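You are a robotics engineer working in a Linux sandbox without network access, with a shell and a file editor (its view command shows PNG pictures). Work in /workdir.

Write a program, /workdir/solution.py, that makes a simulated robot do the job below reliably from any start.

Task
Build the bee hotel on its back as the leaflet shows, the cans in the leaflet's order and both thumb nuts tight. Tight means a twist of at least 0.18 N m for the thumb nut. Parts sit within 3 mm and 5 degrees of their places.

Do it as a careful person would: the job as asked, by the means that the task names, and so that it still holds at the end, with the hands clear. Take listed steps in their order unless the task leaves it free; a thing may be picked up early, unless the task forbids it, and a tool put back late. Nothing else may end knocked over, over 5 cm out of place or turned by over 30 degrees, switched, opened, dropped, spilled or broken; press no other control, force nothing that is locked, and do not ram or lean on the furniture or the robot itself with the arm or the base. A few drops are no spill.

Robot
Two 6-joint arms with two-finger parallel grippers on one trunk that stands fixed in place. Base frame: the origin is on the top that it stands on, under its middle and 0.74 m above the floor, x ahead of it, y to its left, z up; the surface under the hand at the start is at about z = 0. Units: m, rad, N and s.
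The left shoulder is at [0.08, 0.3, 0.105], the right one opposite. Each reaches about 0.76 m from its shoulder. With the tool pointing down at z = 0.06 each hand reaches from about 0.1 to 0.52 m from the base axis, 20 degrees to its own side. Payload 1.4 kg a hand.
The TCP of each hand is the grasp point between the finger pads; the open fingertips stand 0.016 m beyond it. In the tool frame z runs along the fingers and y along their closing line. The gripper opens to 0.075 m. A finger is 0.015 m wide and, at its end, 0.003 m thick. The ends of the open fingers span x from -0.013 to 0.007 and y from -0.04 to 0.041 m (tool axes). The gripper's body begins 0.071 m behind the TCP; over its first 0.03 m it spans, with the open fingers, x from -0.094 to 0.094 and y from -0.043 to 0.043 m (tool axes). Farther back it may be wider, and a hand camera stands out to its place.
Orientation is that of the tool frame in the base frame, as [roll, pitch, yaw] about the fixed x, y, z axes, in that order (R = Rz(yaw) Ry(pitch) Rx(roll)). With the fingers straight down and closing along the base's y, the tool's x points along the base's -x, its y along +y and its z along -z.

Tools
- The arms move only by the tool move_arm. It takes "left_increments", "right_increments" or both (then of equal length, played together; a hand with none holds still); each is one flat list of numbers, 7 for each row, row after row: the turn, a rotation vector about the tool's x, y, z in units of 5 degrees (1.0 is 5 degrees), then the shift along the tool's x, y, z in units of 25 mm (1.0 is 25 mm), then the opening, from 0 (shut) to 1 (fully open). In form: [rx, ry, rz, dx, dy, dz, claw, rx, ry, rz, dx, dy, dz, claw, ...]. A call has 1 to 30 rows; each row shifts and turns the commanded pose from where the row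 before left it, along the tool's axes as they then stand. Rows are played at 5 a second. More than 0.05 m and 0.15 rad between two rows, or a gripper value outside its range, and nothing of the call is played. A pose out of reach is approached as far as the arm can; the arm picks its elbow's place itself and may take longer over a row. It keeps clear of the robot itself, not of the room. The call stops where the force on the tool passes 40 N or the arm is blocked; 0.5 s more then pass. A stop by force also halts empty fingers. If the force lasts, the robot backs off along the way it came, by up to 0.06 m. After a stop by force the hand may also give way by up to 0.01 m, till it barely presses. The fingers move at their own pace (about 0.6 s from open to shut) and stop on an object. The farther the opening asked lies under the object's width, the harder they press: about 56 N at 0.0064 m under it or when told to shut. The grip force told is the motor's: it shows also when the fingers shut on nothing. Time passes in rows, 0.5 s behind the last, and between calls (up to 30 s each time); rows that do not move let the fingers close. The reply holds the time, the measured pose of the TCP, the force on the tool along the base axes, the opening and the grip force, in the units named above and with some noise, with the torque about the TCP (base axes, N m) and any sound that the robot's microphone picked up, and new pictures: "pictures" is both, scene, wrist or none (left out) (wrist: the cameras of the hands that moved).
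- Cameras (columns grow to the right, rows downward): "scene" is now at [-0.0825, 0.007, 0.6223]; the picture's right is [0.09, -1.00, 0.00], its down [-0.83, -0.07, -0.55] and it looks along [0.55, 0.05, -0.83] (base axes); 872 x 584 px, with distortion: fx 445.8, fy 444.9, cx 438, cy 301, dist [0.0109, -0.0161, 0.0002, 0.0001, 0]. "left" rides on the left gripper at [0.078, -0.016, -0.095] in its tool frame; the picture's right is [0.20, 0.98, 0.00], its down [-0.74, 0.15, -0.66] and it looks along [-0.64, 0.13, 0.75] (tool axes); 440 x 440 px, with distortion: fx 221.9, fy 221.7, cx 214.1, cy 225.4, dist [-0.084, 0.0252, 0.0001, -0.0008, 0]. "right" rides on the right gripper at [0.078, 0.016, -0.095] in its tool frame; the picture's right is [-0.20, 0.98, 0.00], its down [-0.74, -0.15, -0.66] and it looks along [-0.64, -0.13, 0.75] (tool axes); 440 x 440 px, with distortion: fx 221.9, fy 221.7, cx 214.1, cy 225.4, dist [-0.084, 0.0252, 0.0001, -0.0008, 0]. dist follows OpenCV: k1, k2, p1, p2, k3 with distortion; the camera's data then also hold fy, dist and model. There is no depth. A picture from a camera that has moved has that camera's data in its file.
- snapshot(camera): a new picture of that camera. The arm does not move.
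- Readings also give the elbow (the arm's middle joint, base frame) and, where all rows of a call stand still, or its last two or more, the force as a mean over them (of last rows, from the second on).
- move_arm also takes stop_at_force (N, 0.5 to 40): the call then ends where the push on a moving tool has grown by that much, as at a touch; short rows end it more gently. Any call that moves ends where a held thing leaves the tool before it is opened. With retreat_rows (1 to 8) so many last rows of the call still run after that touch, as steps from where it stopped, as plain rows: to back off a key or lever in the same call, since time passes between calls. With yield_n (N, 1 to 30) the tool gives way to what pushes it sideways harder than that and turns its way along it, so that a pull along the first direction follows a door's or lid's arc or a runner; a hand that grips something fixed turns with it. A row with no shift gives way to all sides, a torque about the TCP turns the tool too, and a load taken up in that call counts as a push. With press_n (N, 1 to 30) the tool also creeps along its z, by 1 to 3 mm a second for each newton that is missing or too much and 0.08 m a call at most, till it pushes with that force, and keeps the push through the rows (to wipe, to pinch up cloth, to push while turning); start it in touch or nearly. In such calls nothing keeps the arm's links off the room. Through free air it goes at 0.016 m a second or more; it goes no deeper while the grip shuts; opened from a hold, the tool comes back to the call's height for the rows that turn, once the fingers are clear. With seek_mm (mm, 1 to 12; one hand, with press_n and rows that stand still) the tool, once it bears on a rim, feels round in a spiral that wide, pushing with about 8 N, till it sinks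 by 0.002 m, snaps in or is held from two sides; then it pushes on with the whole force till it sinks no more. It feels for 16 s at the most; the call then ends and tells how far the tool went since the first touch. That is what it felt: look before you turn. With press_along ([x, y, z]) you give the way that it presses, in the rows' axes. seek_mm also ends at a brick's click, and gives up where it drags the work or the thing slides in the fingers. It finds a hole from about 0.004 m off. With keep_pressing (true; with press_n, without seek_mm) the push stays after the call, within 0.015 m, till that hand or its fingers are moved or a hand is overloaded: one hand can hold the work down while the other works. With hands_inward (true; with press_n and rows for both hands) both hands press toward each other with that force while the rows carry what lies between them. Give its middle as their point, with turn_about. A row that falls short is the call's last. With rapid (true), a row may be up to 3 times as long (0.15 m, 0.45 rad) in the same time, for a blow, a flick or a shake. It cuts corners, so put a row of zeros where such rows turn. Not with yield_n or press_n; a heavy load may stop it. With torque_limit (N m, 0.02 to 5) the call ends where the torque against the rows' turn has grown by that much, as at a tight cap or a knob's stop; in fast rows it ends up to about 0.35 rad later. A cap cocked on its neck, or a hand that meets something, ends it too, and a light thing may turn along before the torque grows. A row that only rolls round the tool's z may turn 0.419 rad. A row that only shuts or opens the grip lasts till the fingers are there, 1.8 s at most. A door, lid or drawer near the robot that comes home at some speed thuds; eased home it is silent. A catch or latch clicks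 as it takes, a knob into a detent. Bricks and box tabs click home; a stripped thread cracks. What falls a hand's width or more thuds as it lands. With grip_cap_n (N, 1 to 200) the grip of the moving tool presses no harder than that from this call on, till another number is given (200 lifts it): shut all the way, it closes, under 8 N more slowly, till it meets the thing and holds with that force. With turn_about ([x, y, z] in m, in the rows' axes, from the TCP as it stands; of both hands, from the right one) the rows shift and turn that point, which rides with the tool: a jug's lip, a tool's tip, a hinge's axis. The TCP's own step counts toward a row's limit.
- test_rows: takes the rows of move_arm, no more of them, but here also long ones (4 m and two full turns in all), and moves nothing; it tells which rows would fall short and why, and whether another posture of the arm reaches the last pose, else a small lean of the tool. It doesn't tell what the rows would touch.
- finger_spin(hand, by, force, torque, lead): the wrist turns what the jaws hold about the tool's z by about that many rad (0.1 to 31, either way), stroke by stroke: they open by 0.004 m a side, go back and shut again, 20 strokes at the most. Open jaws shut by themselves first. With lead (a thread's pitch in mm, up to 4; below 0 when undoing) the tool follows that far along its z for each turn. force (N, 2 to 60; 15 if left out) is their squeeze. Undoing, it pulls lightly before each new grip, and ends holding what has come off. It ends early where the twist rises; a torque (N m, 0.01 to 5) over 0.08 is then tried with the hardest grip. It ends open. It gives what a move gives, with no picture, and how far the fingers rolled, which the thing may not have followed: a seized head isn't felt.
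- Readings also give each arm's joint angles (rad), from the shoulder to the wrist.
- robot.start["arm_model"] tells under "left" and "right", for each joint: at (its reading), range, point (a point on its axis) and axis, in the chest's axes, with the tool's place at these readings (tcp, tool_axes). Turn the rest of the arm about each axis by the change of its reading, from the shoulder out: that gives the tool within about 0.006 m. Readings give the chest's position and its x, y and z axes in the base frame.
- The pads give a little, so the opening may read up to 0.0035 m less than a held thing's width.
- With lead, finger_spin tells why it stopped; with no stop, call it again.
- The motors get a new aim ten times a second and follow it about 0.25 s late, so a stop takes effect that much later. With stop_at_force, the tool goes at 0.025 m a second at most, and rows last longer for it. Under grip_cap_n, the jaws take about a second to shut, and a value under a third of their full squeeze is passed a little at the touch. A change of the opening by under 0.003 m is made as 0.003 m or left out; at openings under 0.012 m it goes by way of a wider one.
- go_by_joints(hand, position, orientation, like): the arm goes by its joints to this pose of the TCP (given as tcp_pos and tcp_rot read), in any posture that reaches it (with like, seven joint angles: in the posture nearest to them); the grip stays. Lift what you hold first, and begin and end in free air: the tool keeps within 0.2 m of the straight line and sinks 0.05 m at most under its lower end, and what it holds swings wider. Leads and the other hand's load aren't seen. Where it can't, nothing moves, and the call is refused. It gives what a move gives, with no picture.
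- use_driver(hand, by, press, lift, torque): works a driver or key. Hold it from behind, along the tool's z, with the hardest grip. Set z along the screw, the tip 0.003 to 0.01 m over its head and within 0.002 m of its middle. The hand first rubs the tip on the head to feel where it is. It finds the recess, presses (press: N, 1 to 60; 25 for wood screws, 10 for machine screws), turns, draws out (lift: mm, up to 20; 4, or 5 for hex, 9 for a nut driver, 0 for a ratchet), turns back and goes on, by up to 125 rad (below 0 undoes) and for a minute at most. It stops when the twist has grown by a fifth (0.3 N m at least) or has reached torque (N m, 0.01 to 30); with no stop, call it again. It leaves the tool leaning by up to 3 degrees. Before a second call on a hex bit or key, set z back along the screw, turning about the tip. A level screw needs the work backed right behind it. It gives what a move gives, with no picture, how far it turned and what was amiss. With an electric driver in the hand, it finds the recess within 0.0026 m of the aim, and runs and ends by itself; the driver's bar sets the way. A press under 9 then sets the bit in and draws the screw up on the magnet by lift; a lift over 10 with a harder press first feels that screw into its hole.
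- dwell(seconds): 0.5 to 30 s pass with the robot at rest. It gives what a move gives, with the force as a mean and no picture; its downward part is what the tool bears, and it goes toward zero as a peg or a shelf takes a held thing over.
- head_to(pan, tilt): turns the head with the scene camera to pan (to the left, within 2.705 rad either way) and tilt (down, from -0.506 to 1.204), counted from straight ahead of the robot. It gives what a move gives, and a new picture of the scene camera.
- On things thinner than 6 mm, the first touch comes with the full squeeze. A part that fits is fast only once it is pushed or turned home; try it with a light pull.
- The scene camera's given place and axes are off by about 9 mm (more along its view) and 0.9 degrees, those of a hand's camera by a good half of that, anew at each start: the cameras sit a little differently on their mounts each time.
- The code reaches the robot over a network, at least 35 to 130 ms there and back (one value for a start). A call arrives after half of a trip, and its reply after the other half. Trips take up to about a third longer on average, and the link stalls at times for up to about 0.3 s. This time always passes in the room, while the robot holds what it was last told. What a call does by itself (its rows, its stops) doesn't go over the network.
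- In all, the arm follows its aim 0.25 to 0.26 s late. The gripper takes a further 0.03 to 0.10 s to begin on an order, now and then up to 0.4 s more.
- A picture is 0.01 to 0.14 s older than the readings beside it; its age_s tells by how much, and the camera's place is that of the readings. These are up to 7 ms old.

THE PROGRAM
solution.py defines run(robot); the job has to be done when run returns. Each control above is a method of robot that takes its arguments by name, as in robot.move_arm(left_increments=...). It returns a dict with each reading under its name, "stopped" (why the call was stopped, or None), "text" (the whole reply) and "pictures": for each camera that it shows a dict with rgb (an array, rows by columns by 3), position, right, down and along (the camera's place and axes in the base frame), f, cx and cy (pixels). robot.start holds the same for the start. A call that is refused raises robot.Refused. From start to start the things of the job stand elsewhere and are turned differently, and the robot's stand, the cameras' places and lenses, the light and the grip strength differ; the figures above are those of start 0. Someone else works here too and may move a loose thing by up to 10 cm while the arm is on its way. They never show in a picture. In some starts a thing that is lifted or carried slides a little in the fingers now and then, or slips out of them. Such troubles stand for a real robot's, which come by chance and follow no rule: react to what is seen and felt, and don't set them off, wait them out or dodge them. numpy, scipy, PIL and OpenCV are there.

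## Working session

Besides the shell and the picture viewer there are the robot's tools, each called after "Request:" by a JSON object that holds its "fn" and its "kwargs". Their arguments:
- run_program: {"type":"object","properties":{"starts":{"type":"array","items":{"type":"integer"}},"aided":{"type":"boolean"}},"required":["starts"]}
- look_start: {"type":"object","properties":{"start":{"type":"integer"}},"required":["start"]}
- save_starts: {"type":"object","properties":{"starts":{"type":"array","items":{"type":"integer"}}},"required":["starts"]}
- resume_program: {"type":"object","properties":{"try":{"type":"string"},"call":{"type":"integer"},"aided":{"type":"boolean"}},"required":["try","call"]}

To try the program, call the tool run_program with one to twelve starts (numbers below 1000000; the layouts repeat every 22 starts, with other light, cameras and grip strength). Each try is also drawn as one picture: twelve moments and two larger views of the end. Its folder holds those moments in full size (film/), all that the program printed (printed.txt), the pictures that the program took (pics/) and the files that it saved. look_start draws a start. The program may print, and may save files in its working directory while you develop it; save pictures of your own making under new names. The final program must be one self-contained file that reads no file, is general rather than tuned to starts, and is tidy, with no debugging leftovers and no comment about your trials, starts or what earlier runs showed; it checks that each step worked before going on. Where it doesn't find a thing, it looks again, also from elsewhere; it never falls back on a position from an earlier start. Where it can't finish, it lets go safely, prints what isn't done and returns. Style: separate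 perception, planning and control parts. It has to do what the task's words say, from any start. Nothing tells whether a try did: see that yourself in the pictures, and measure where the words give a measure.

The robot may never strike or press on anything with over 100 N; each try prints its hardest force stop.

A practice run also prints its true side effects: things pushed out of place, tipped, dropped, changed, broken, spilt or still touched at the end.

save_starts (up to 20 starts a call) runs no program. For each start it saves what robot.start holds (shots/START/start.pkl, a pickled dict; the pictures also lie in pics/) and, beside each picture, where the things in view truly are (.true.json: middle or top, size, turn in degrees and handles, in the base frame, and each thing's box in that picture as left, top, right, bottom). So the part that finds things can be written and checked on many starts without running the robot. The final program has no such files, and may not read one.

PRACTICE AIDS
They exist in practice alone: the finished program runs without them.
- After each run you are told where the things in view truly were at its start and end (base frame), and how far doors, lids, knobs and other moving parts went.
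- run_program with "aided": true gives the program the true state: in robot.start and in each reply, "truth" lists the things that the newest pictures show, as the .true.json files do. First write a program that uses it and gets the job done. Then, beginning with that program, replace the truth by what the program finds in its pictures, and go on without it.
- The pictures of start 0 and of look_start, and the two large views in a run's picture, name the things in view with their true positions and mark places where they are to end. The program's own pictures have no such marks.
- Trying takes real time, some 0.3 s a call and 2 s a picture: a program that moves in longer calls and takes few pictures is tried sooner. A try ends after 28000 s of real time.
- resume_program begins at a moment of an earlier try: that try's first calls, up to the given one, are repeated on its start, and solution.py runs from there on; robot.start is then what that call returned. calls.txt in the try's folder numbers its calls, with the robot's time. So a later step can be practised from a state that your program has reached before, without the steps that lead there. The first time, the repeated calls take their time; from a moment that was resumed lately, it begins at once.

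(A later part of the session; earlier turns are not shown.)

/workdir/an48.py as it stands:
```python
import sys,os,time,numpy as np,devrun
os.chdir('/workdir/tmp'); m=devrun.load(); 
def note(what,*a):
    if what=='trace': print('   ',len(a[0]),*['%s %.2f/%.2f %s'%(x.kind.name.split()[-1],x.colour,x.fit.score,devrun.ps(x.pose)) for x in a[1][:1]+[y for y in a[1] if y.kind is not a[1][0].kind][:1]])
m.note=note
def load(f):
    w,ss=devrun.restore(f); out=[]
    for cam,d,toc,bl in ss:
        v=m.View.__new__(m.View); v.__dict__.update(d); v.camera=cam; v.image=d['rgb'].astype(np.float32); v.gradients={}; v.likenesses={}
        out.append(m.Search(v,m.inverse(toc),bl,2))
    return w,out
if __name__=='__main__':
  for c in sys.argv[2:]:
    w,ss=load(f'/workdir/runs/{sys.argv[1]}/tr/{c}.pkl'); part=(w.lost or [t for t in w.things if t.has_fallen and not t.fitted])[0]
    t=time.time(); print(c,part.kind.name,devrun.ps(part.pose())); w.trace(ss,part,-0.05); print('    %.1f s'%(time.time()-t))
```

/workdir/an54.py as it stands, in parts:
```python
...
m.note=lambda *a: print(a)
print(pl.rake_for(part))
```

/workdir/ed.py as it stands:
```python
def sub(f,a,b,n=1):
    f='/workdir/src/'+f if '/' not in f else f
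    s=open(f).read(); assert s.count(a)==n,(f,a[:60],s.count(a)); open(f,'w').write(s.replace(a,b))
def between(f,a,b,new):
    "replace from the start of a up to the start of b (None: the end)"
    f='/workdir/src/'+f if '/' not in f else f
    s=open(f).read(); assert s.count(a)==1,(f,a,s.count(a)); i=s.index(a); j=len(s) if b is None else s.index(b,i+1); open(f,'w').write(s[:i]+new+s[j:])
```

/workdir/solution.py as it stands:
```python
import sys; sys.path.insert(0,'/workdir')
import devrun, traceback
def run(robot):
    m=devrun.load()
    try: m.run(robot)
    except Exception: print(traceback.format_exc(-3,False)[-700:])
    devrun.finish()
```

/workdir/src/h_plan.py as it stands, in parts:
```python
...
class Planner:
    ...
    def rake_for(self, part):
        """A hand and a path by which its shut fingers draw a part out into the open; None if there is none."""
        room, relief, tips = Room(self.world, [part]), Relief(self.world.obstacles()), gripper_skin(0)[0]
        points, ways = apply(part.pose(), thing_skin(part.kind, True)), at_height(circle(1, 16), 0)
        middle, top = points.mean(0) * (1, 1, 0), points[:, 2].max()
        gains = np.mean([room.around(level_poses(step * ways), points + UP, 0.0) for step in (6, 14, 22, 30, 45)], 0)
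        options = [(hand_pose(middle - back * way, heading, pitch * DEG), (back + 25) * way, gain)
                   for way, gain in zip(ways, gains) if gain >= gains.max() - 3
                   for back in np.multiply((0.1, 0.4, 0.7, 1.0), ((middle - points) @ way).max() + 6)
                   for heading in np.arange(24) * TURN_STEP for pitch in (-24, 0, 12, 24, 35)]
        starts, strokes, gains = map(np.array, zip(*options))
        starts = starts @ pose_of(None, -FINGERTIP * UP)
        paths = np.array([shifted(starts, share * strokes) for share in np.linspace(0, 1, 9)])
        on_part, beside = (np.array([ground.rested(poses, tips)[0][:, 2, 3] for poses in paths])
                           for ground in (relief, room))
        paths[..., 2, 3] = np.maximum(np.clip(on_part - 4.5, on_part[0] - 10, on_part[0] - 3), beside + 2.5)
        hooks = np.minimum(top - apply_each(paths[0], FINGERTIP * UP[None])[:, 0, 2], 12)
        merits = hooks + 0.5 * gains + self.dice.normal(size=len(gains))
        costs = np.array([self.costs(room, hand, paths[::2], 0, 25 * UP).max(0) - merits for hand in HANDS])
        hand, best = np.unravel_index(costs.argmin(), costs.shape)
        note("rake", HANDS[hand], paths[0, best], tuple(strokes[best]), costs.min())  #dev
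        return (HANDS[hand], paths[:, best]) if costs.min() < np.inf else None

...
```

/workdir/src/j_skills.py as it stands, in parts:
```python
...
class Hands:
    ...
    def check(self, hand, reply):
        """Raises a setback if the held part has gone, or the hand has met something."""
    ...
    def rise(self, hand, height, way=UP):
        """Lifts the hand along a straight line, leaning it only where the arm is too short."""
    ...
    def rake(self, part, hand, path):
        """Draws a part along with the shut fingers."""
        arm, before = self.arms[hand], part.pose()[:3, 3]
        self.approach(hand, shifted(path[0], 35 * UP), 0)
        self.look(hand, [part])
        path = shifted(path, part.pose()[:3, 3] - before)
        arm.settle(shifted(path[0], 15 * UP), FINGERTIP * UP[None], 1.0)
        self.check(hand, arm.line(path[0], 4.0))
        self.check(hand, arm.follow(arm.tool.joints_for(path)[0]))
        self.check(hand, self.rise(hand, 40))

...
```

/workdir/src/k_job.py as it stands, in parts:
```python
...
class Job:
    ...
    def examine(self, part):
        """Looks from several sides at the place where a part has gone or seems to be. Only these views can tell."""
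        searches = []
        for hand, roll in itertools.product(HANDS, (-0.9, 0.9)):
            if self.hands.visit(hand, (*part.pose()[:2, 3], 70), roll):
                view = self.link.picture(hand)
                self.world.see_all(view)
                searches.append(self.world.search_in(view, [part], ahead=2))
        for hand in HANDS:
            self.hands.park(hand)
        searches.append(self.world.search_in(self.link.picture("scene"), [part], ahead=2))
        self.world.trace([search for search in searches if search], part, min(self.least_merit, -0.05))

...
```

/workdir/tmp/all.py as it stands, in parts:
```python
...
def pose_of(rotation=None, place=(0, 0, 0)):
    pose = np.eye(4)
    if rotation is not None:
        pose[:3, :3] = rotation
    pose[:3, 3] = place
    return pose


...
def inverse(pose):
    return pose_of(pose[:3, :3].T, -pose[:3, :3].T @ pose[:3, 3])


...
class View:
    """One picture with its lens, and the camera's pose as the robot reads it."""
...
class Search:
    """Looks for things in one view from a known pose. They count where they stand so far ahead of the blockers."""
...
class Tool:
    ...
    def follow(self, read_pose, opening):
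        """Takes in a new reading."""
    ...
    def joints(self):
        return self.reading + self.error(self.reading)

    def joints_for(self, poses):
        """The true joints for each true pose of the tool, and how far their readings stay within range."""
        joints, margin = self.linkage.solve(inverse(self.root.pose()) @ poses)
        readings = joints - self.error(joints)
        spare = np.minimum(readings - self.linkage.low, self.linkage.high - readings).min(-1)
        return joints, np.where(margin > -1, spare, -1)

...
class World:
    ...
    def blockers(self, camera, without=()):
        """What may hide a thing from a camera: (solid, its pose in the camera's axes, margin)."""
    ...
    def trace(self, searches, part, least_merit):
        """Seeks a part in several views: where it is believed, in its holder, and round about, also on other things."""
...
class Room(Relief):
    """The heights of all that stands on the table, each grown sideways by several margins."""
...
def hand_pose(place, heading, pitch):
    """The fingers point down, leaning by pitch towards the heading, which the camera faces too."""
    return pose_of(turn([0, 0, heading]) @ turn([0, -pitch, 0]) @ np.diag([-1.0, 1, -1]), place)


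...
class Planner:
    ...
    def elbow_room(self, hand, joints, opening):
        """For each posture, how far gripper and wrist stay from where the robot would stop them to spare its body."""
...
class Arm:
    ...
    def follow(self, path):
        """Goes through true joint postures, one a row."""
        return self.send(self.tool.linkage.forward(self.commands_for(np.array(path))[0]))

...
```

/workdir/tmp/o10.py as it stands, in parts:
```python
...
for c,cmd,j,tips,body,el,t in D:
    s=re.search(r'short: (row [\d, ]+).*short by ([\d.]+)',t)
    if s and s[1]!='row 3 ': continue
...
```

```bash
cd /workdir; cat > tmp/e1.py <<'E'
from ed import sub
sub('src/k_job.py','part, min(self.least_merit, -0.05))','part, self.least_merit - 0.1)')
E
PYTHONPATH=. python3 tmp/e1.py; cat mkres.py; cat devrun.py | head -120; python3 mkres.py 053_start101 516 "devrun.transplant(m,job,robot,'052_start101'); job.steps=job.steps[:7]+[(m.NUT,[])]"; cat solution.py
```

```text
"python3 mkres.py RUN CALL [python code run before build]: writes a solution.py that resumes a checkpoint"
import sys
open('/workdir/solution.py','w').write('''import sys; sys.path.insert(0,'/workdir')
import devrun, traceback, numpy as np
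def run(robot):
    m=devrun.load(); L=devrun.L
    try:
        job=devrun.resume(robot,%r,%s); w=job.world; job.__dict__.setdefault('least_merit',-0.05); job.planner.failed=[]; job.attempts=0
        %s
        try: job.build()
        except m.Stuck as e: print('stuck',L.calls,e)
        job.withdraw(); print(job.left_to_do())
    except Exception: print(traceback.format_exc(-3,False)[-700:])
    devrun.finish()
'''%(sys.argv[1],sys.argv[2],sys.argv[3] if len(sys.argv)>3 else 'pass'))
"""Development harness: runs src/ with logging."""
import glob,os,sys,time,pickle,traceback
import numpy as np, cv2
cv2.setNumThreads(1)
np.set_printoptions(precision=2,suppress=True,linewidth=220)
G={}
class Log:
    def __init__(s): s.f=None; s.calls=0; s.clock=0; s.t0=time.time(); s.view=None; s.im=None; s.n=0; s.world=None; s.tag=''; s.record=[]
    def w(s,*a):
        if s.f is None: s.f=open('log.txt','a')
        print('%4d %6.1f'%(s.calls,s.clock),*a,file=s.f,flush=True)
    def canvas(s,view):
        if view is not s.view:
            s.flush(); s.view=view; s.n+=1; s.name='ov/%03d_%s%s.jpg'%(s.calls,s.tag,view.camera); s.s=2 if view.camera!='scene' else 1.5
            s.im=cv2.resize((255*(view.rgb[:,:,::-1]/255.)**.75).astype(np.uint8),None,fx=s.s,fy=s.s,interpolation=cv2.INTER_CUBIC)
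            if os.path.exists(s.name): s.im=cv2.imread(s.name)
        return s.im
    def flush(s):
        if s.im is not None: os.makedirs('ov',exist_ok=True); cv2.imwrite(s.name,s.im,[1,88]); s.im=None; s.view=None
    def dots(s,view,shape,pose,col,bl=()):
        im=s.canvas(view); o=G['Outline'](view,shape,pose,list(bl))
        for p in view.project(G['apply'](pose,o.points)): cv2.circle(im,tuple(np.round(((p+.5)*s.s-.5)*16).astype(int).tolist()),12,col,-1,cv2.LINE_AA,4)
L=Log()
def tw(t): return '[%s | %s]'%(' '.join('%.2f'%x for x in np.degrees(t[:3])),' '.join('%.1f'%x for x in t[3:]))
def ps(P): return '(%.1f %.1f %.1f y%.1f l%.1f)'%(*P[:3,3],np.degrees(G['yaw_of'](P)),np.degrees(G['lean_of'](P)))
def note(what,*a):
    if isinstance(what,G['Thing']):
        view,fit,exp=a[:3]
        if fit is None: return L.w('   see',what.kind.name,None,*a[3:])
        L.w('   see',view.camera,what.kind.name,'%.2f s%.0f n%d'%(fit.score,fit.surprise,fit.count),tw(G['twist_between'](exp,fit.pose)),*a[3:])
        L.dots(view,what.kind.shape,fit.pose,(0,255,0) if fit.score>=.85*what.kind.least[1] else (0,0,255),L.world.blockers(view.camera,[what]))
    elif what=='fingers':
        view,fit=a; L.w('   fingers',view.camera,fit and '%.2f s%.0f'%(fit.score,fit.surprise))
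        if fit: L.dots(view,G['finger_shape'](view.camera,L.world.tools[view.camera].opening),fit.pose,(255,255,0))
    elif what=='sightings':
        if a[2]: L.w('   sightings',a[0].camera,a[1].name,' '.join('%.2f/%.2f@%d,%d'%(x.colour,x.fit.score,*x.pose[:2,3]) for x in sorted(a[2],key=lambda x:-x.merit)[:3]))
    elif what=='trace':
        L.w('  trace',len(a[0]),*['%s %.2f/%.2f %s'%(x.kind.name.split()[-1],x.colour,x.fit.score,ps(x.pose)) for x in a[1][:3]])
        os.makedirs('tr',exist_ok=True); save((L.world,[(s.view.camera,{'rgb':s.view.rgb,**{k:v for k,v in s.view.__dict__.items() if k in('size','focal','centre','lens','read_pose','table_tint','earlier')}},s.to_camera,s.blockers) for s in a[0]]),'tr/%d.pkl'%L.calls)
        for i,s in enumerate(a[0] if a[1] else []):
            L.tag='t%d'%i; L.dots(s.view,a[1][0].kind.shape,s.to_camera@a[1][0].pose,(255,0,255),s.blockers); L.flush()
        L.tag=''
    elif what=='adopt':
        L.w('  adopt',a[1].kind.name,ps(a[1].pose()),'merit %.2f'%a[2].merit); L.dots(a[0],a[1].kind.shape,a[2].fit.pose,(255,0,255))
    elif what=='call':
        name,args,r=a; L.calls+=1; L.clock=r.get('clock',L.clock); L.flush()
        L.record.append((name,args,{k:v for k,v in r.items() if k not in('pictures','text')}))
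        if name not in('snapshot',):
            h=args.get('hand') or ('left' if 'left_increments' in args else 'right' if 'right_increments' in args else None)
            short={k:(len(v)//7 if 'increments' in k else v) for k,v in args.items()}
            odd={k:v for k,v in r.items() if not any(x in k for x in('tcp_','contact_force','_torque','gripper_','joint angles','elbow','mean force','chest','head pan','joints allow','pictures','text','clock','truth')) and v is not None}
            if odd or name not in('move_arm','go_by_joints') or (len(short)>1 and name=='move_arm'): L.w('  call',name,short,odd,*([r[h+'_contact_force'],r[h+'_torque'],r[h+'_gripper_width']] if h and h+'_torque' in r else []))
        L.last=r
    elif what=='follow':
        arm=a[0]; L.w('     mv',arm.hand[0],'d',np.degrees(a[1]),'err',np.degrees(a[2]),'bias',np.degrees(arm.bias),'F',L.last.get(arm.hand+'_contact_force'))
    elif what=='settle': L.w('    settle %.2f %.2f'%a[1:])
    elif what=='order': L.w('  order',a[1])
    elif what=='world': L.world=a[0]
    elif what=='checkpoint': checkpoint(*a)
    else: L.w(what,*[ps(x) if isinstance(x,np.ndarray) and x.shape==(4,4) else ('%.2f'%x if isinstance(x,float) else np.array(x) if isinstance(x,tuple) else x) for x in a])
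def kinds(m): return {k.name:k for k in [*m.ON_THE_TABLE,m.DIVIDER,m.CANE,*[k for f in getattr(m,"FALLEN",{}).values() for k in f]]}
def as_picture(v): return dict(rgb=v.rgb,f=v.focal[0],fy=v.focal[1],cx=v.centre[0],cy=v.centre[1],dist=v.lens,right=v.read_pose[:3,0],down=v.read_pose[:3,1],along=v.read_pose[:3,2],position=v.read_pose[:3,3]/1000)
def from_file(m,f):
    import json; j=json.load(open(f[:-3]+'json')); j['rgb']=cv2.imread(f)[:,:,::-1].copy(); return m.View(f[:-4].split('_')[-1],j)
def transplant(m,job,robot,run):
    "puts an old checkpoint onto the state of another try"
    w=job.world; w.overviews=[from_file(m,'/workdir/runs/%s/pics/%03d_scene.png'%(run,i)) for i in (5,7,9)]
    w.origins=[(t.kind,t.pose()[:3,3]) for t in w.things]; job.planner.unreached={h:[] for h in m.HANDS}; w.take(robot.start)
    for h,a in job.hands.arms.items(): a.command=m.read_pose(robot.start,h); a.opening=min(75,robot.start[h+'_gripper_width']*1000)
def save(obj,name,robot=None):
    m=sys.modules['devsrc']
    class P(pickle.Pickler):
        def persistent_id(s,o):
            if isinstance(o,m.Kind): return o.name
            if robot is not None and o is robot: return 'robot'
            if isinstance(o,m.View) and not any(o is v for v in L.world.overviews): return 'view'
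        def reducer_override(s,o):
            if isinstance(o,m.View): return (m.View,(o.camera,as_picture(o)))
            return NotImplemented
    P(open(name,'wb')).dump(obj)
def restore(name,robot=None):
    m=sys.modules['devsrc']; K=kinds(m)
    class U(pickle.Unpickler):
        def persistent_load(s,i): return robot if i=='robot' else K.get(i)
    return U(open(name,'rb')).load()
def checkpoint(job):
    os.makedirs('cp',exist_ok=True); save(job,'cp/%d.pkl'%L.calls,job.link.robot); L.w('checkpoint')
def resume(robot,run,call):
    job=restore('/workdir/runs/%s/cp/%d.pkl'%(run,call),robot); L.world=job.world; L.calls=call; return job
def load(path=None):
    G['note']=note; G['__name__']='devsrc'
    import types; m=types.ModuleType('devsrc'); sys.modules['devsrc']=m
    src=''.join(open(f).read() for f in sorted(glob.glob('/workdir/src/*.py')))
    if path: src=open(path).read()
    open('all.py','w').write(src); m.note=note
    exec(compile(src,os.path.abspath('all.py'),'exec'),m.__dict__); G.update(m.__dict__); return m
def finish():
    L.flush(); pickle.dump(L.record,open('record.pkl','wb')); print('calls',L.calls,'clock',L.clock,'real %.0f'%(time.time()-L.t0),'cpu %.0f'%time.process_time())
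def droppy(m,chance,seed=0,most=99):
    "lets go of parts during their carry, to practise the recovery; chance: kind name -> probability"
    rng=np.random.default_rng(seed); arrive,follow=m.Placing.arrive,m.Arm.follow; st={'armed':False,'n':0}
    def arr(s):
        st['armed']=bool(s.seat.owner) and st['n']<most and rng.random()<chance.get(s.kind.name,0)*(0.15 if s.part.has_fallen else 1)
        try: arrive(s)
        finally: st['armed']=False
    def fol(s,path):
        if not(st['armed'] and s.tool.held and len(path)>3): return follow(s,path)
        st['armed']=False; st['n']+=1; k=int(rng.integers(1,min(len(path)-1,14))); poses=s.tool.linkage.forward(s.commands_for(np.array(path[:k+2]))[0]); rows=[]
        for i,pose in enumerate(poses):
            parts=m.math.ceil(max(1e-9,*np.linalg.norm(m.twist_between(s.command,pose).reshape(2,3),axis=1)/(0.14,45)))
            for left in range(parts,0,-1):
                step=m.twist_between(s.command,pose)/left; s.command=m.twisted(s.command,step)
                rows+=[*(step[:3]/(5*m.DEG)),*(step[3:]/25),0 if i<k else min(1,(s.tool.held.kind.width+8)/75)]
        r=s.link.call('move_arm',**{s.hand+'_increments':[float(x) for x in rows[:210]]})[0]; s.command=m.read_pose(r,s.hand) if r['stopped'] or len(rows)>210 else s.command
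        L.w('SETBACK dropped on purpose',s.tool.held.kind.name,ps(s.tool.held.pose())); s.link.call('dwell',seconds=1.0)
        return s.set_fingers(0)
    m.Placing.arrive,m.Arm.follow=arr,fol
import sys; sys.path.insert(0,'/workdir')
import devrun, traceback, numpy as np
def run(robot):
    m=devrun.load(); L=devrun.L
    try:
        job=devrun.resume(robot,'053_start101',516); w=job.world; job.__dict__.setdefault('least_merit',-0.05); job.planner.failed=[]; job.attempts=0
        devrun.transplant(m,job,robot,'052_start101'); job.steps=job.steps[:7]+[(m.NUT,[])]
        try: job.build()
        except m.Stuck as e: print('stuck',L.calls,e)
        job.withdraw(); print(job.left_to_do())
    except Exception: print(traceback.format_exc(-3,False)[-700:])
    devrun.finish()
```

Request:
{"fn": "resume_program", "kwargs": {"try": "runs/052_start101", "call": 602}}

```text
start 101: the program ran to its end; ended at 3026 s after 692 calls; force stops 0; side effects: none; picture: runs/058_start101/film.png
truly, at the start (base frame, m): bee hotel frame middle [0.381, -0.013, 0.039], turned -92.0 degrees; divider board middle [0.431, 0.205, 0.031], turned -76.0 degrees; divider board middle [0.481, 0.217, 0.031], turned -76.0 degrees; cane block middle [0.322, 0.198, 0.031], turned -93.0 degrees; bamboo cane middle [0.271, -0.178, 0.042], turned -97.0 degrees; bamboo cane middle [0.312, -0.184, 0.042], turned -97.0 degrees; bamboo cane middle [0.265, -0.222, 0.042], turned -97.0 degrees; bamboo cane middle [0.307, -0.227, 0.042], turned -97.0 degrees; bamboo cane middle [0.26, -0.266, 0.042], turned -97.0 degrees; bamboo cane middle [0.302, -0.271, 0.042], turned -97.0 degrees; bamboo cane middle [0.255, -0.31, 0.042], turned -97.0 degrees; bamboo cane middle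 [0.296, -0.315, 0.042], turned -97.0 degrees; nesting can middle [0.127, 0.208, 0.036], turned -143.0 degrees; nesting can middle [0.194, 0.324, 0.036], turned 142.0 degrees; nesting can middle [0.166, 0.11, 0.036], turned 18.0 degrees; drilled log middle [0.15, -0.424, 0.027], turned 88.0 degrees
truly, at the end (base frame, m): bee hotel frame middle [0.381, -0.013, 0.039], turned -92.0 degrees; divider board middle [0.326, -0.011, 0.033], turned -92.0 degrees; cane block middle [0.359, -0.012, 0.041], turned -92.0 degrees; bamboo cane middle [0.342, -0.075, 0.068], turned -108.0 degrees; bamboo cane middle [0.373, 0.009, 0.068], turned -78.0 degrees; bamboo cane middle [0.347, 0.051, 0.068], turned -93.0 degrees; bamboo cane middle [0.345, -0.032, 0.068], turned -95.0 degrees; bamboo cane middle [0.345, 0.009, 0.068], turned -47.0 degrees; bamboo cane middle [0.374, 0.051, 0.068], turned -62.0 degrees; bamboo cane middle [0.371, -0.034, 0.068], turned -18.0 degrees; bamboo cane middle [0.37, -0.076, 0.068], turned -47.0 degrees; nesting can middle [0.298, 0.046, 0.046], turned 93.0 degrees; nesting can middle [0.295, -0.01, 0.046], turned 19.0 degrees; nesting can middle [0.292, -0.066, 0.046], turned -175.0 degrees; drilled log middle [0.15, -0.424, 0.027], turned 88.0 degrees; drilled cork middle [0.056, -0.01, 0.01], turned 176.0 degrees
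Trying again: the cork has moved.
Trying again: a cork is not to be found.
Leaving out a view: the left arm does not get there that way.
Trying again: the cork on its side had to be drawn out first.
Trying again: the cork on its side had to be drawn out first.
Trying again: the cork on its side had to be drawn out first.
Trying again: the cork on its side had to be drawn out first.
Trying again: the cork on its side had to be drawn out first.
Trying again: the cork on its side had to be drawn out first.
Trying again: the cork on its side had to be drawn out first.
Trying again: the cork on its side had to be drawn out first.
Trying again: the cork on its side had to be drawn out first.
Trying again: the cork on its side had to be drawn out first.
Trying again: the cork on its side had to be drawn out first.
Trying again: the cork on its side had to be drawn out first.
Trying again: the cork on its side had to be drawn out first.
Trying again: the cork on its side had to be drawn out first.
Trying again: the cork on its side had to be drawn out first.
Trying again: the cork on its side had to be drawn out first.
Trying again: the cork on its side had to be drawn out first.
Trying again: the cork on its side had to be drawn out first.
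Trying again: the cork on its side had to be drawn out first.
Trying again: the cork on its side had to be drawn out first.
Trying again: the cork on its side had to be drawn out first.
Trying again: the cork on its side had to be drawn out first.
Trying again: the cork on its side had to be drawn out first.
stuck 1185 the work does not get on
['1 x cork to place']
calls 1185 clock 3026.1 real 1797 cpu 676
```

```bash
cd /workdir; grep -n "rake\|trace" runs/058_start101/log.txt | head -30; grep -n -A22 -m1 " rake " runs/058_start101/log.txt | cut -c1-220; cat src/i_control.py
```

```text
78: 549  850.2   trace 5 side 0.56/0.61 (56.9 -12.5 -0.3 y-93.0 l0.1) side 0.56/0.61 (56.9 -12.5 -0.3 y-93.0 l0.1) side 0.56/0.61 (56.9 -12.5 -0.3 y-93.0 l0.1)
100: 558  878.9   trace 3 head 0.57/0.34 (317.8 738.6 12.5 y-90.5 l37.3) head 0.51/0.32 (333.0 739.0 11.6 y97.3 l40.2) head 0.48/0.32 (337.4 718.6 4.6 y115.8 l35.5)
158: 580  942.1   trace 5 side 0.56/0.61 (56.9 -12.1 0.2 y-93.1 l1.0) side 0.56/0.60 (56.8 -11.9 0.4 y-93.0 l0.7) side 0.56/0.60 (56.7 -12.0 0.1 y-93.2 l0.1)
363: 634 1098.3   trace 4 side 0.66/0.64 (56.6 -12.0 0.5 y-93.2 l0.0) side 0.66/0.64 (56.8 -11.8 0.4 y-93.5 l0.7) side 0.66/0.64 (56.6 -11.9 0.5 y-93.3 l0.1)
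364: 634 1098.3 rake left (61.3 -11.6 32.2 y180.0 l156.0) [26.74  0.    0.  ] 10.54
398: 656 1176.0   trace 5 side 0.60/0.60 (56.7 -12.2 0.2 y-93.0 l0.2) side 0.60/0.60 (56.7 -12.2 0.2 y-93.0 l0.1) side 0.60/0.60 (56.7 -12.2 0.2 y-93.0 l0.1)
409: 658 1189.5 rake left (61.6 -11.9 31.2 y180.0 l156.0) [26.68  0.    0.  ] 9.90
443: 680 1257.3   trace 5 side 0.62/0.65 (56.7 -11.9 0.7 y-92.4 l0.2) side 0.62/0.65 (56.7 -11.9 0.7 y-92.4 l0.2) side 0.61/0.65 (56.7 -11.8 0.7 y-92.4 l0.2)
454: 682 1271.1 rake left (61.4 -12.7 32.2 y165.0 l156.0) [26.69  0.    0.  ] 10.62
488: 704 1339.0   trace 5 side 0.61/0.64 (56.7 -12.0 0.3 y-93.1 l0.2) side 0.61/0.64 (56.7 -12.0 0.3 y-93.1 l0.2) side 0.61/0.64 (56.7 -12.0 0.3 y-93.1 l0.1)
499: 706 1354.3 rake left (61.7 -11.7 31.2 y180.0 l156.0) [26.67  0.    0.  ] 9.95
529: 728 1424.0   trace 5 side 0.62/0.62 (56.6 -12.3 0.9 y-92.9 l0.1) side 0.62/0.62 (56.6 -12.3 0.9 y-92.9 l0.1) side 0.62/0.60 (56.6 -12.3 0.8 y-93.6 l0.0)
540: 730 1437.6 rake left (61.4 -12.9 32.2 y165.0 l156.0) [26.69  0.    0.  ] 10.10
574: 752 1505.4   trace 5 side 0.61/0.64 (56.6 -12.2 0.3 y-93.6 l0.1) side 0.61/0.64 (56.6 -12.2 0.3 y-93.6 l0.0) side 0.61/0.64 (56.6 -12.2 0.3 y-93.6 l0.0)
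585: 754 1519.6 rake left (61.4 -12.6 32.2 y165.0 l156.0) [26.7  0.   0. ] 9.51
620: 776 1586.8   trace 5 side 0.61/0.63 (56.8 -12.0 0.3 y-92.8 l0.1) side 0.61/0.63 (56.8 -11.9 0.3 y-92.7 l0.1) side 0.61/0.63 (56.8 -11.9 0.3 y-92.7 l0.1)
631: 778 1601.6 rake left (61.5 -13.4 32.2 y165.0 l156.0) [26.67  0.    0.  ] 9.42
663: 800 1669.0   trace 5 side 0.61/0.63 (56.7 -12.1 0.4 y-93.1 l0.0) side 0.61/0.63 (56.7 -12.1 0.4 y-93.1 l0.0) side 0.61/0.63 (56.7 -12.1 0.4 y-93.1 l0.1)
674: 802 1684.4 rake left (61.4 -12.7 32.2 y165.0 l156.0) [26.69  0.    0.  ] 11.24
709: 824 1751.9   trace 5 side 0.61/0.63 (56.7 -11.8 0.5 y-93.0 l0.1) side 0.61/0.63 (56.7 -11.7 0.5 y-93.0 l0.0) side 0.61/0.63 (56.7 -11.7 0.5 y-93.0 l0.0)
720: 826 1767.1 rake left (61.5 -13.1 32.2 y165.0 l156.0) [26.68  0.    0.  ] 10.12
756: 848 1835.5   trace 5 side 0.61/0.63 (56.9 -11.7 0.0 y-92.9 l0.1) side 0.61/0.63 (56.9 -11.7 0.0 y-92.9 l0.0) side 0.61/0.63 (56.9 -11.7 0.0 y-92.7 l0.1)
767: 850 1851.6 rake left (61.6 -11.5 31.2 y180.0 l156.0) [26.68  0.    0.  ] 10.02
802: 872 1920.2   trace 5 side 0.61/0.61 (56.8 -11.9 0.3 y-93.0 l0.1) side 0.61/0.61 (56.8 -11.9 0.3 y-93.0 l0.1) side 0.61/0.61 (56.8 -11.9 0.3 y-93.0 l0.1)
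813: 874 1935.5 rake left (61.5 -12.8 32.2 y165.0 l156.0) [26.68  0.    0.  ] 8.87
846: 896 2003.2   trace 5 side 0.62/0.64 (56.8 -11.9 0.2 y-93.3 l0.1) side 0.62/0.64 (56.8 -11.9 0.1 y-93.3 l0.1) side 0.62/0.64 (56.8 -12.0 0.1 y-93.3 l0.1)
857: 898 2018.7 rake left (61.5 -12.7 32.2 y165.0 l156.0) [26.69  0.    0.  ] 8.54
891: 920 2088.3   trace 5 side 0.61/0.61 (56.8 -11.9 -0.2 y-93.3 l0.2) side 0.61/0.61 (56.8 -11.9 -0.2 y-93.3 l0.2) side 0.61/0.61 (56.9 -11.9 -0.2 y-93.3 l0.2)
902: 922 2103.8 rake left (61.5 -12.9 32.2 y165.0 l156.0) [26.67  0.    0.  ] 10.31
937: 944 2173.5   trace 5 side 0.61/0.63 (56.7 -12.1 0.2 y-93.5 l0.6) side 0.61/0.64 (56.7 -11.9 0.3 y-93.4 l0.1) side 0.61/0.64 (56.7 -11.9 0.3 y-93.4 l0.1)
364: 634 1098.3 rake left (61.3 -11.6 32.2 y180.0 l156.0) [26.74  0.    0.  ] 10.54
365- 635 1118.9 route left 1115.59 1 25
366- 638 1127.8    see left cork on its side 0.61 s0 n22 [0.00 0.00 -1.20 | 1.9 -0.9 -0.0]
367- 638 1127.8 refused it found no way there; nothing moved
368- 639 1128.8   call move_arm {'left_increments': 1} {'left hand out of reach, approached as far as the arm can': "row 1 (row 1: the arm would meet the robot's body; short by 0.012 m and 0.0 rad)"} [0.5, -0.7, 0.3] [-0
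369- 639 1128.8      mv l d [ 0.23  2.22  2.36 -4.15 -0.03  0.41] err [ 0.14  1.61  0.93 -2.08 -0.02  0.22] bias [-0.   -0.15  0.06 -0.1   0.03 -0.  ] F [0.5, -0.7, 0.3]
370- 639 1128.8     settle 1.17 12.51
371- 640 1129.6   call move_arm {'left_increments': 7} {'left hand out of reach, approached as far as the arm can': "row 1 (row 1: the arm would meet the robot's body; short by 0.009 m and 0.017 rad)"} [0.2, -0.1, 0.7] [
372- 641 1130.3   call move_arm {'left_increments': 9} {'left hand out of reach, approached as far as the arm can': "row 1 (row 1: the arm would meet the robot's body; short by 0.033 m and 0.017 rad)"} [0.0, -0.1, 0.2] [
373- 642 1132.2 route left 231.22 1 1
374- 644 1138.6    see left frame 0.88 s1 n61 [-0.13 0.06 -0.04 | -0.5 -1.0 0.1]
375- 644 1138.6    see left cork on its side 0.62 s2 n38 [0.02 0.04 -0.33 | -1.5 -0.2 -0.1]
376- 644 1138.6 ends cork on its side False 0.40 0.04
377- 644 1138.6 route left 153.38 1 1
378- 646 1142.0    see left cork on its side 0.76 s0 n26 [0.01 0.07 0.15 | -0.6 0.1 -0.2]
379- 646 1142.0 route left 1158.45 1 1
380- 648 1151.8 route right 1193.49 1 1
381- 651 1161.6    see right cork on its side 0.50 s0 n45 [-0.01 0.01 0.28 | -0.1 -0.1 0.0]
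382- 651 1161.6 ends cork on its side True 0.36 0.13
383- 651 1161.6 route right 193.41 1 1
384- 653 1166.0    see right frame 0.86 s1 n64 [-0.02 -0.03 -0.10 | 0.5 -0.6 0.1]
385- 653 1166.0    see right cork on its side 0.57 s1 n41 [0.00 -0.02 -0.13 | 0.6 -0.2 -0.1]
386- 653 1166.0 ends cork on its side False 0.36 0.07


# ======================================================================================
# Control: moving the soft arms to where they are truly wanted
# ======================================================================================

class Link:
    """Passes calls to the robot, and their replies to the world."""

    def __init__(self, robot, world):
        self.robot, self.world = robot, world

    def call(self, name, **arguments):
        reply = getattr(self.robot, name)(**arguments)
        note("call", name, arguments, reply)  #dev
        return reply, self.world.take(reply)

    def picture(self, camera):
        view = self.call("snapshot", camera=camera)[1][camera]
        if not self.world.is_at_rest(view):
            self.call("dwell", seconds=1.0)
            view = self.call("snapshot", camera=camera)[1][camera]
        return view

    def turn_head(self, pan, tilt):
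        self.call("head_to", pan=pan, tilt=tilt)
        return self.picture("scene")


class Arm:
    """One arm. Its joints stick within a band round their command, so each command leads by that band."""

    FRICTION = np.array([0.31, 0.32, 0.66, 0.38, 0.44, 0.31]) * DEG
    RUBBING = np.array([0, 0.06, 0, 0, 0, 0]) * DEG                 # more friction per N m
    GIVE = np.array([0.2, 0.17, 0.23, 0.21, 0.24, 0.13]) * DEG      # steps this small need only part of the lead
    DROOP = np.array([0, 0.07, 0.14, 0.04, 0, 0]) * DEG
    SOFTNESS = np.array([0, 0.5, 0.5, 2, 2, 0]) * DEG               # per N m of a load

    def __init__(self, link, hand, start):
        self.link, self.hand, self.tool = link, hand, link.world.tools[hand]
        self.command, self.opening = read_pose(start, hand), FULL_OPENING
        self.bias, self.touching, self.barred = np.zeros(6), False, False

    def commands_for(self, path):
        """The joint commands that bring the arm through true joint postures, and the readings to expect."""
        tool, readings = self.tool, path - self.tool.error(path)
        steps, lag = np.diff(np.vstack([tool.reading, readings]), axis=0), tool.lag
        for reading, step in zip(readings, steps):
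            lag = np.clip(lag - 2 * step, -tool.BACKLASH, tool.BACKLASH)
            reading += tool.lag - lag
        steps = np.diff(np.vstack([tool.reading, readings]), axis=0)
        lead = (self.FRICTION + self.RUBBING * np.abs(tool.torques(path))) * np.tanh(steps / self.GIVE)
        commands = readings + lead + self.bias - self.DROOP - self.SOFTNESS * tool.torques(path, 0.0)
        return np.clip(commands, tool.linkage.low + 0.003, tool.linkage.high - 0.003), readings

    def learn(self, wanted):
        """Shifts later commands by some of what the last one fell short."""
        short = wanted - self.tool.reading
        gain = np.interp(np.abs(short), (0.3 * DEG, 0.8 * DEG), (0.08, 0.5))
        self.bias = np.clip(0.95 * self.bias + gain * short, -0.7 * DEG, 0.7 * DEG)

    def send(self, poses, **options):
        """Plays rows through commanded poses of the tool; gives the last reply."""
        rows = []
        for pose in poses:
            angle, distance = np.linalg.norm(twist_between(self.command, pose).reshape(2, 3), axis=1)
            for left in range(math.ceil(max(1e-9, angle / 0.14, distance / 45)), 0, -1):
                step = twist_between(self.command, pose) / left
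                rows.append([*(step[:3] / (5 * DEG)), *(step[3:] / 25), self.opening / FULL_OPENING])
                self.command = twisted(self.command, step)
        for first in range(0, len(rows), 30):
            flat = [float(value) for row in rows[first:first + 30] for value in row]
            reply = self.link.call("move_arm", **{f"{self.hand}_increments": flat}, **options)[0]
            self.barred = any("out of reach" in key for key in reply)
            if reply["stopped"] or self.barred:
                self.command = read_pose(reply, self.hand)
                break
        return reply

    def follow(self, path):
        """Goes through true joint postures, one a row."""
        return self.send(self.tool.linkage.forward(self.commands_for(np.array(path))[0]))

    def travel(self, postures):
        """Moves the joints from posture to posture, easing in and out of each."""
        path, here = [], self.tool.joints()
        for posture in postures:
            length = np.abs((posture - here) * (420, 350, 300, 220, 220, 200)).max()
            if length > 0.01:
                shares = np.linspace(0, 1, 2 + int(length / 32 + math.sqrt(length / 30)))[1:]
                eased = 0.5 * shares + 0.5 * shares ** 2 * (3 - 2 * shares)
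                path += [here + (posture - here) * share for share in eased]
            here = posture
        return self.follow(path or [here])

    def line(self, goal, step=8.0):
        """Moves the tool along a straight line to a true pose."""
        here = self.tool.pose()
        twist = twist_between(here, goal)
        count = math.ceil(max(np.linalg.norm(twist[3:]) / step, np.linalg.norm(twist[:3]) / 0.08, 1e-9))
        poses = np.array([twisted(here, twist * (index + 1) / count) for index in range(count)])
        return self.follow(self.tool.joints_for(poses)[0])

    def nudge(self, goal, free=True):
        """A short step to a true pose. It goes by the joints, which is the most exact way."""
        (command,), (reading,) = self.commands_for(self.tool.joints_for(goal[None])[0])
        pose = self.tool.linkage.forward(command)
        start = self.tool.reading  #dev
        try:
            reply = self.link.call("go_by_joints", hand=self.hand, position=(pose[:3, 3] / 1000).tolist(),
                                   orientation=Rotation.from_matrix(pose[:3, :3]).as_euler("xyz").tolist(),
                                   like=np.insert(command, 2, 0).tolist())[0]
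            self.command, self.barred = read_pose(reply, self.hand) if reply["stopped"] else pose, False
        except self.link.robot.Refused as refusal:
            note("refused", str(refusal))  #dev
            reply = self.send([pose])
        short = self.tool.pose()[2, 3] - goal[2, 3]
        self.touching = reply[f"{self.hand}_contact_force"][2] + 9.81 * self.tool.load() > 4 and short > 0.8
        if free and not (self.touching or self.barred or reply["stopped"]):
            self.learn(reading)
        note("follow", self, reading - start, reading - self.tool.reading)  #dev
        return reply

    def miss(self, goal, points):
        """How far the worst of some points of the tool lies sideways from where it should be, and how far above."""
        offsets = apply(self.tool.pose(), points) - apply(goal, points)
        return np.linalg.norm(offsets[:, :2], axis=1).max(), offsets[:, 2].mean()

    def settle(self, goal, points, tolerance, tries=4):
        """Nudges until the points lie within tolerance sideways or the tool touches; gives whether that came about."""
        for _ in range(tries):
            self.nudge(goal)
            sideways, upward = self.miss(goal, points)
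            note("settle", self, sideways, upward)  #dev
            if self.touching or (sideways < tolerance and abs(upward) < 1.2 + tolerance):
                return True
            if self.barred:
                break
        return False

    def set_fingers(self, opening, **options):
        self.opening = opening
        return self.send([self.command] * 2, **options)
```

```bash
cd /workdir; cat > an55.py <<'E'
import sys,time,numpy as np,devrun
from an48 import m,load
m.View.earlier=None
w,ss=load('/workdir/runs/056_start101/tr/549.pkl')
part=(w.lost or [t for t in w.things if t.has_fallen and not t.fitted])[0]
for s in ss: s.blockers[0]=(m.FIXTURES[0],*s.blockers[0][1:])
ss=[m.Search(s.view,m.inverse(s.to_camera),s.blockers,2) for s in ss]
w.trace(ss,part,-0.35)
pl=m.Planner(w); room=m.Room(w,[part])
for hand in m.HANDS:
  for pitch in (-36,-24,0,12,24,35,48,58):
    poses=np.array([m.hand_pose((56,-12,18),h*m.TURN_STEP,pitch*m.DEG)@m.pose_of(None,-16*m.UP) for h in range(24)])
    j,sp=w.tools[hand].joints_for(poses)
    g=pl.elbow_room(hand,j,0)
    print(hand,pitch,' '.join('%4d'%x if s>0.025 else '   .' for x,s in zip(g,sp)))
E
python3 an55.py; grep -n "short by" runs/058_start101/log.txt | sed 's/.*short by/short by/' | cut -c1-36 | head -12
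```

```text
    5 side 0.55/0.59 (56.8 -12.3 0.3 y-92.9 l0.1) head 0.34/0.41 (50.7 -23.3 -0.6 y0.0 l0.2)
left -36    6    2   -1   -6    .    .    .    .    .  -40  -46  -54  -44  -42  -34    .    .    .    .    .    .    .    4    7
left -24    3    0   -4   -9    .    .    .    .    .    .  -66  -63  -64  -45  -27  -36  -25    .    .    .   -6   -2    0    3
left 0  -13   -7  -10    .    .    .    .    .    .    .  -31  -36  -36  -31  -29  -18  -18  -26  -21  -14  -12   -9  -18  -31
left 12   -7  -11    .    .    .    .    .    .    .    .    .  -23  -24  -14  -32  -23  -17  -18  -27  -25  -15  -13  -11  -13
left 24  -12  -14    .    .    .    .    .    .    .    .    .   -4   -4   -7  -14  -24  -18  -17  -19  -33  -28  -17  -15  -13
left 35  -40    .    .    .    .    .    .    .    .    .    .    .    0   -3   -7  -10  -14  -17  -20  -22  -32  -31  -41  -40
left 48  -71    .    .    .    .    .    .    .    .    .    .    .    .    0   -3   -8  -12  -17  -20  -23  -25  -49  -78  -70
left 58    .    .    .    .    .    .    .    .    .    .    .    .    .    2   -1   -6  -11  -16  -21  -25  -29  -33  -44  -70
right -36   -1   -4   -8    .    .    .    .    .    .    .  -39  -40  -40  -41  -42  -40    .    .    .    .    .   -8   -4   -1
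right -24   -4   -7  -11  -15  -20  -24  -29  -32  -35  -36  -38  -51  -78  -49  -41  -37    .    .    .    .    .    .   -7   -4
right 0  -29  -24  -18  -21  -24  -27  -37  -29  -29  -32  -42  -48  -49  -44  -35    .    .    .    .    .    .    .  -16  -13
right 12  -17  -19  -22  -24  -29  -35  -28  -27  -26  -30  -23  -29  -32  -21    .    .    .    .    .    .    .    .    .  -18
right 24  -25  -24  -27  -28  -30  -28  -27  -25  -36  -22  -16  -13  -13  -16    .    .    .    .    .    .    .    .    .  -25
right 35  -54  -64  -58  -40  -31  -29  -26  -24  -19  -15  -12   -9   -9    .    .    .    .    .    .    .    .    .    .    .
right 48    .  -55  -52  -35  -33  -29  -25  -20  -15  -11   -8   -5    .    .    .    .    .    .    .    .    .    .    .    .
right 58    .  -46  -40  -38  -34  -29  -23  -18  -13   -8   -5   -2    .    .    .    .    .    .    .    .    .    .    .    .
short by 0.007 m and 0.017 rad)'} [-
short by 0.012 m and 0.0 rad)"} [0.5
short by 0.009 m and 0.017 rad)"} [0
short by 0.033 m and 0.017 rad)"} [0
short by 0.019 m and 0.017 rad)"} [0
short by 0.008 m and 0.0 rad)"} [0.6
short by 0.033 m and 0.017 rad)"} [0
short by 0.017 m and 0.017 rad)"} [-
short by 0.008 m and 0.017 rad)"} [1
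short by 0.031 m and 0.017 rad)"} [0
short by 0.019 m and 0.0 rad)"} [0.1
short by 0.009 m and 0.0 rad)"} [0.1
```

```bash
cd /workdir; cat > tmp/e1.py <<'E'
from ed import sub
sub('src/j_skills.py','''        self.check(hand, arm.follow(arm.tool.joints_for(path)[0]))
        self.check(hand, self.rise(hand, 40))''','''        if arm.barred:
            self.planner.unreached[hand].append(arm.tool.joints())
        else:
            self.check(hand, arm.follow(arm.tool.joints_for(path)[0]))
        self.check(hand, self.rise(hand, 40))''')
sub('src/h_plan.py','for pitch in (-24, 0, 12, 24, 35)]','for pitch in (-36, -24, 0, 12, 24, 35, 48)]')
E
PYTHONPATH=. python3 tmp/e1.py; ls runs/058_start101/cp | sort -n | head; grep -n "checkpoint" runs/058_start101/log.txt | head -5; cat >> an54.py <<'E'
m.note=lambda *a: print(a[1],devrun.ps(a[2]),a[3:])
for i in range(5):
    t=time.time(); h,p=pl.rake_for(part); pl.unreached[h].append(w.tools[h].joints_for(p[0])[0]); print(time.time()-t)
E
sed -i 's/^print(pl.rake_for(part))//' an54.py; python3 an54.py; sed -n 1,3p runs/058_start101/calls.txt; tail -2 runs/058_start101/calls.txt
```

```text
516.pkl
527.pkl
558.pkl
657.pkl
681.pkl
705.pkl
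729.pkl
753.pkl
777.pkl
801.pkl
1: 516    0.0 checkpoint
22: 527  795.6 checkpoint
102: 558  878.9 checkpoint
400: 657 1189.5 checkpoint
445: 681 1271.1 checkpoint
    5 side 0.55/0.59 (56.8 -12.3 0.3 y-92.9 l0.1) head 0.34/0.41 (50.7 -23.3 -0.6 y0.0 l0.2)
cork on its side (56.8 -12.3 0.0 y-92.9 l0.0)
left inf False
left (64.4 -11.9 31.4 y180.0 l144.0) ((np.float64(26.727943499813417), np.float64(0.0), np.float64(0.0)), np.float64(1.7429354360382465))
2.3474695682525635
left (66.2 -6.9 31.8 y15.0 l132.0) ((np.float64(19.638125974645583), np.float64(-19.63812597464559), np.float64(0.0)), np.float64(11.235133541590493))
2.4885611534118652
left (63.5 -15.3 31.4 y165.0 l144.0) ((np.float64(25.367339497284444), np.float64(10.507496061097909), np.float64(0.0)), np.float64(19.598878410131178))
2.484999656677246
left (64.1 -9.5 31.4 y-165.0 l144.0) ((np.float64(26.727943499813417), np.float64(0.0), np.float64(0.0)), np.float64(24.093632781204924))
2.4543280601501465
left (66.1 -8.0 31.8 y15.0 l132.0) ((np.float64(25.191836485386055), np.float64(-10.434800333332287), np.float64(0.0)), np.float64(29.43509743256184))
2.338931083679199
1 9.5 s move_arm
2 14.2 s move_arm
3 15.5 s head_to
1270 3011.7 s snapshot
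1271 3026.1 s move_arm
```

```bash
cd /workdir; diff -r bak/src_ctx16a src; sed -n '740,746p' runs/058_start101/calls.txt; grep -n "^ 657" runs/058_start101/log.txt | head -3; python3 mkres.py 058_start101 657 "job.PATIENCE=14"
```

```text
diff -r bak/src_ctx16a/b_things.py src/b_things.py
259c259
< FIXTURES = [Solid.prism(circle(56, 12), 0, 45),
---
> FIXTURES = [Solid.prism(circle(48.5, 18), 0, 45),
diff -r bak/src_ctx16a/h_plan.py src/h_plan.py
301c301
<                    for heading in np.arange(24) * TURN_STEP for pitch in (-24, 0, 12, 24, 35)]
---
>                    for heading in np.arange(24) * TURN_STEP for pitch in (-36, -24, 0, 12, 24, 35, 48)]
diff -r bak/src_ctx16a/j_skills.py src/j_skills.py
156c156,159
<         self.check(hand, arm.follow(arm.tool.joints_for(path)[0]))
---
>         if arm.barred:
>             self.planner.unreached[hand].append(arm.tool.joints())
>         else:
>             self.check(hand, arm.follow(arm.tool.joints_for(path)[0]))
diff -r bak/src_ctx16a/k_job.py src/k_job.py
115c115
<         self.world.trace([search for search in searches if search], part, min(self.least_merit, -0.05))
---
>         self.world.trace([search for search in searches if search], part, self.least_merit - 0.1)
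740 1173.0 s move_arm
741 1176.0 s move_arm
742 1176.0 s snapshot
743 1189.5 s move_arm
744 1189.5 s snapshot
745 1200.8 s move_arm
746 1207.6 s move_arm
400: 657 1189.5 checkpoint
```

Request:
{"fn": "resume_program", "kwargs": {"try": "runs/058_start101", "call": 743}}

```text
start 101: the program ran to its end; ended at 2368 s after 348 calls; force stops 0; side effects: none; picture: runs/059_start101/film.png
truly, at the start (base frame, m): bee hotel frame middle [0.381, -0.013, 0.039], turned -92.0 degrees; divider board middle [0.431, 0.205, 0.031], turned -76.0 degrees; divider board middle [0.481, 0.217, 0.031], turned -76.0 degrees; cane block middle [0.322, 0.198, 0.031], turned -93.0 degrees; bamboo cane middle [0.271, -0.178, 0.042], turned -97.0 degrees; bamboo cane middle [0.312, -0.184, 0.042], turned -97.0 degrees; bamboo cane middle [0.265, -0.222, 0.042], turned -97.0 degrees; bamboo cane middle [0.307, -0.227, 0.042], turned -97.0 degrees; bamboo cane middle [0.26, -0.266, 0.042], turned -97.0 degrees; bamboo cane middle [0.302, -0.271, 0.042], turned -97.0 degrees; bamboo cane middle [0.255, -0.31, 0.042], turned -97.0 degrees; bamboo cane middle [0.296, -0.315, 0.042], turned -97.0 degrees; nesting can middle [0.127, 0.208, 0.036], turned -143.0 degrees; nesting can middle [0.194, 0.324, 0.036], turned 142.0 degrees; nesting can middle [0.166, 0.11, 0.036], turned 18.0 degrees; drilled log middle [0.15, -0.424, 0.027], turned 88.0 degrees
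truly, at the end (base frame, m): bee hotel frame middle [0.381, -0.013, 0.039], turned -92.0 degrees; divider board middle [0.326, -0.011, 0.033], turned -92.0 degrees; cane block middle [0.359, -0.012, 0.041], turned -92.0 degrees; bamboo cane middle [0.342, -0.075, 0.068], turned -108.0 degrees; bamboo cane middle [0.373, 0.009, 0.068], turned -78.0 degrees; bamboo cane middle [0.347, 0.051, 0.068], turned -93.0 degrees; bamboo cane middle [0.345, -0.032, 0.068], turned -95.0 degrees; bamboo cane middle [0.345, 0.009, 0.068], turned -47.0 degrees; bamboo cane middle [0.374, 0.051, 0.068], turned -62.0 degrees; bamboo cane middle [0.371, -0.034, 0.068], turned -18.0 degrees; bamboo cane middle [0.37, -0.076, 0.068], turned -47.0 degrees; nesting can middle [0.298, 0.046, 0.046], turned 93.0 degrees; nesting can middle [0.295, -0.01, 0.046], turned 19.0 degrees; nesting can middle [0.292, -0.066, 0.046], turned -175.0 degrees; drilled log middle [0.15, -0.424, 0.027], turned 88.0 degrees; drilled cork middle [0.056, -0.01, 0.01], turned 176.0 degrees
Trying again: the cork on its side had to be drawn out first.
Trying again: the cork on its side had to be drawn out first.
Trying again: the cork on its side had to be drawn out first.
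Trying again: the cork on its side had to be drawn out first.
Trying again: the cork on its side had to be drawn out first.
Trying again: the cork on its side had to be drawn out first.
Trying again: the cork on its side had to be drawn out first.
Trying again: the cork on its side had to be drawn out first.
Trying again: the cork on its side had to be drawn out first.
Trying again: the cork on its side had to be drawn out first.
Trying again: the cork on its side had to be drawn out first.
Trying again: the cork on its side had to be drawn out first.
Trying again: the cork on its side had to be drawn out first.
Trying again: the cork on its side had to be drawn out first.
stuck 994 the work does not get on
['1 x cork to place']
calls 994 clock 2367.7 real 1164 cpu 343
```

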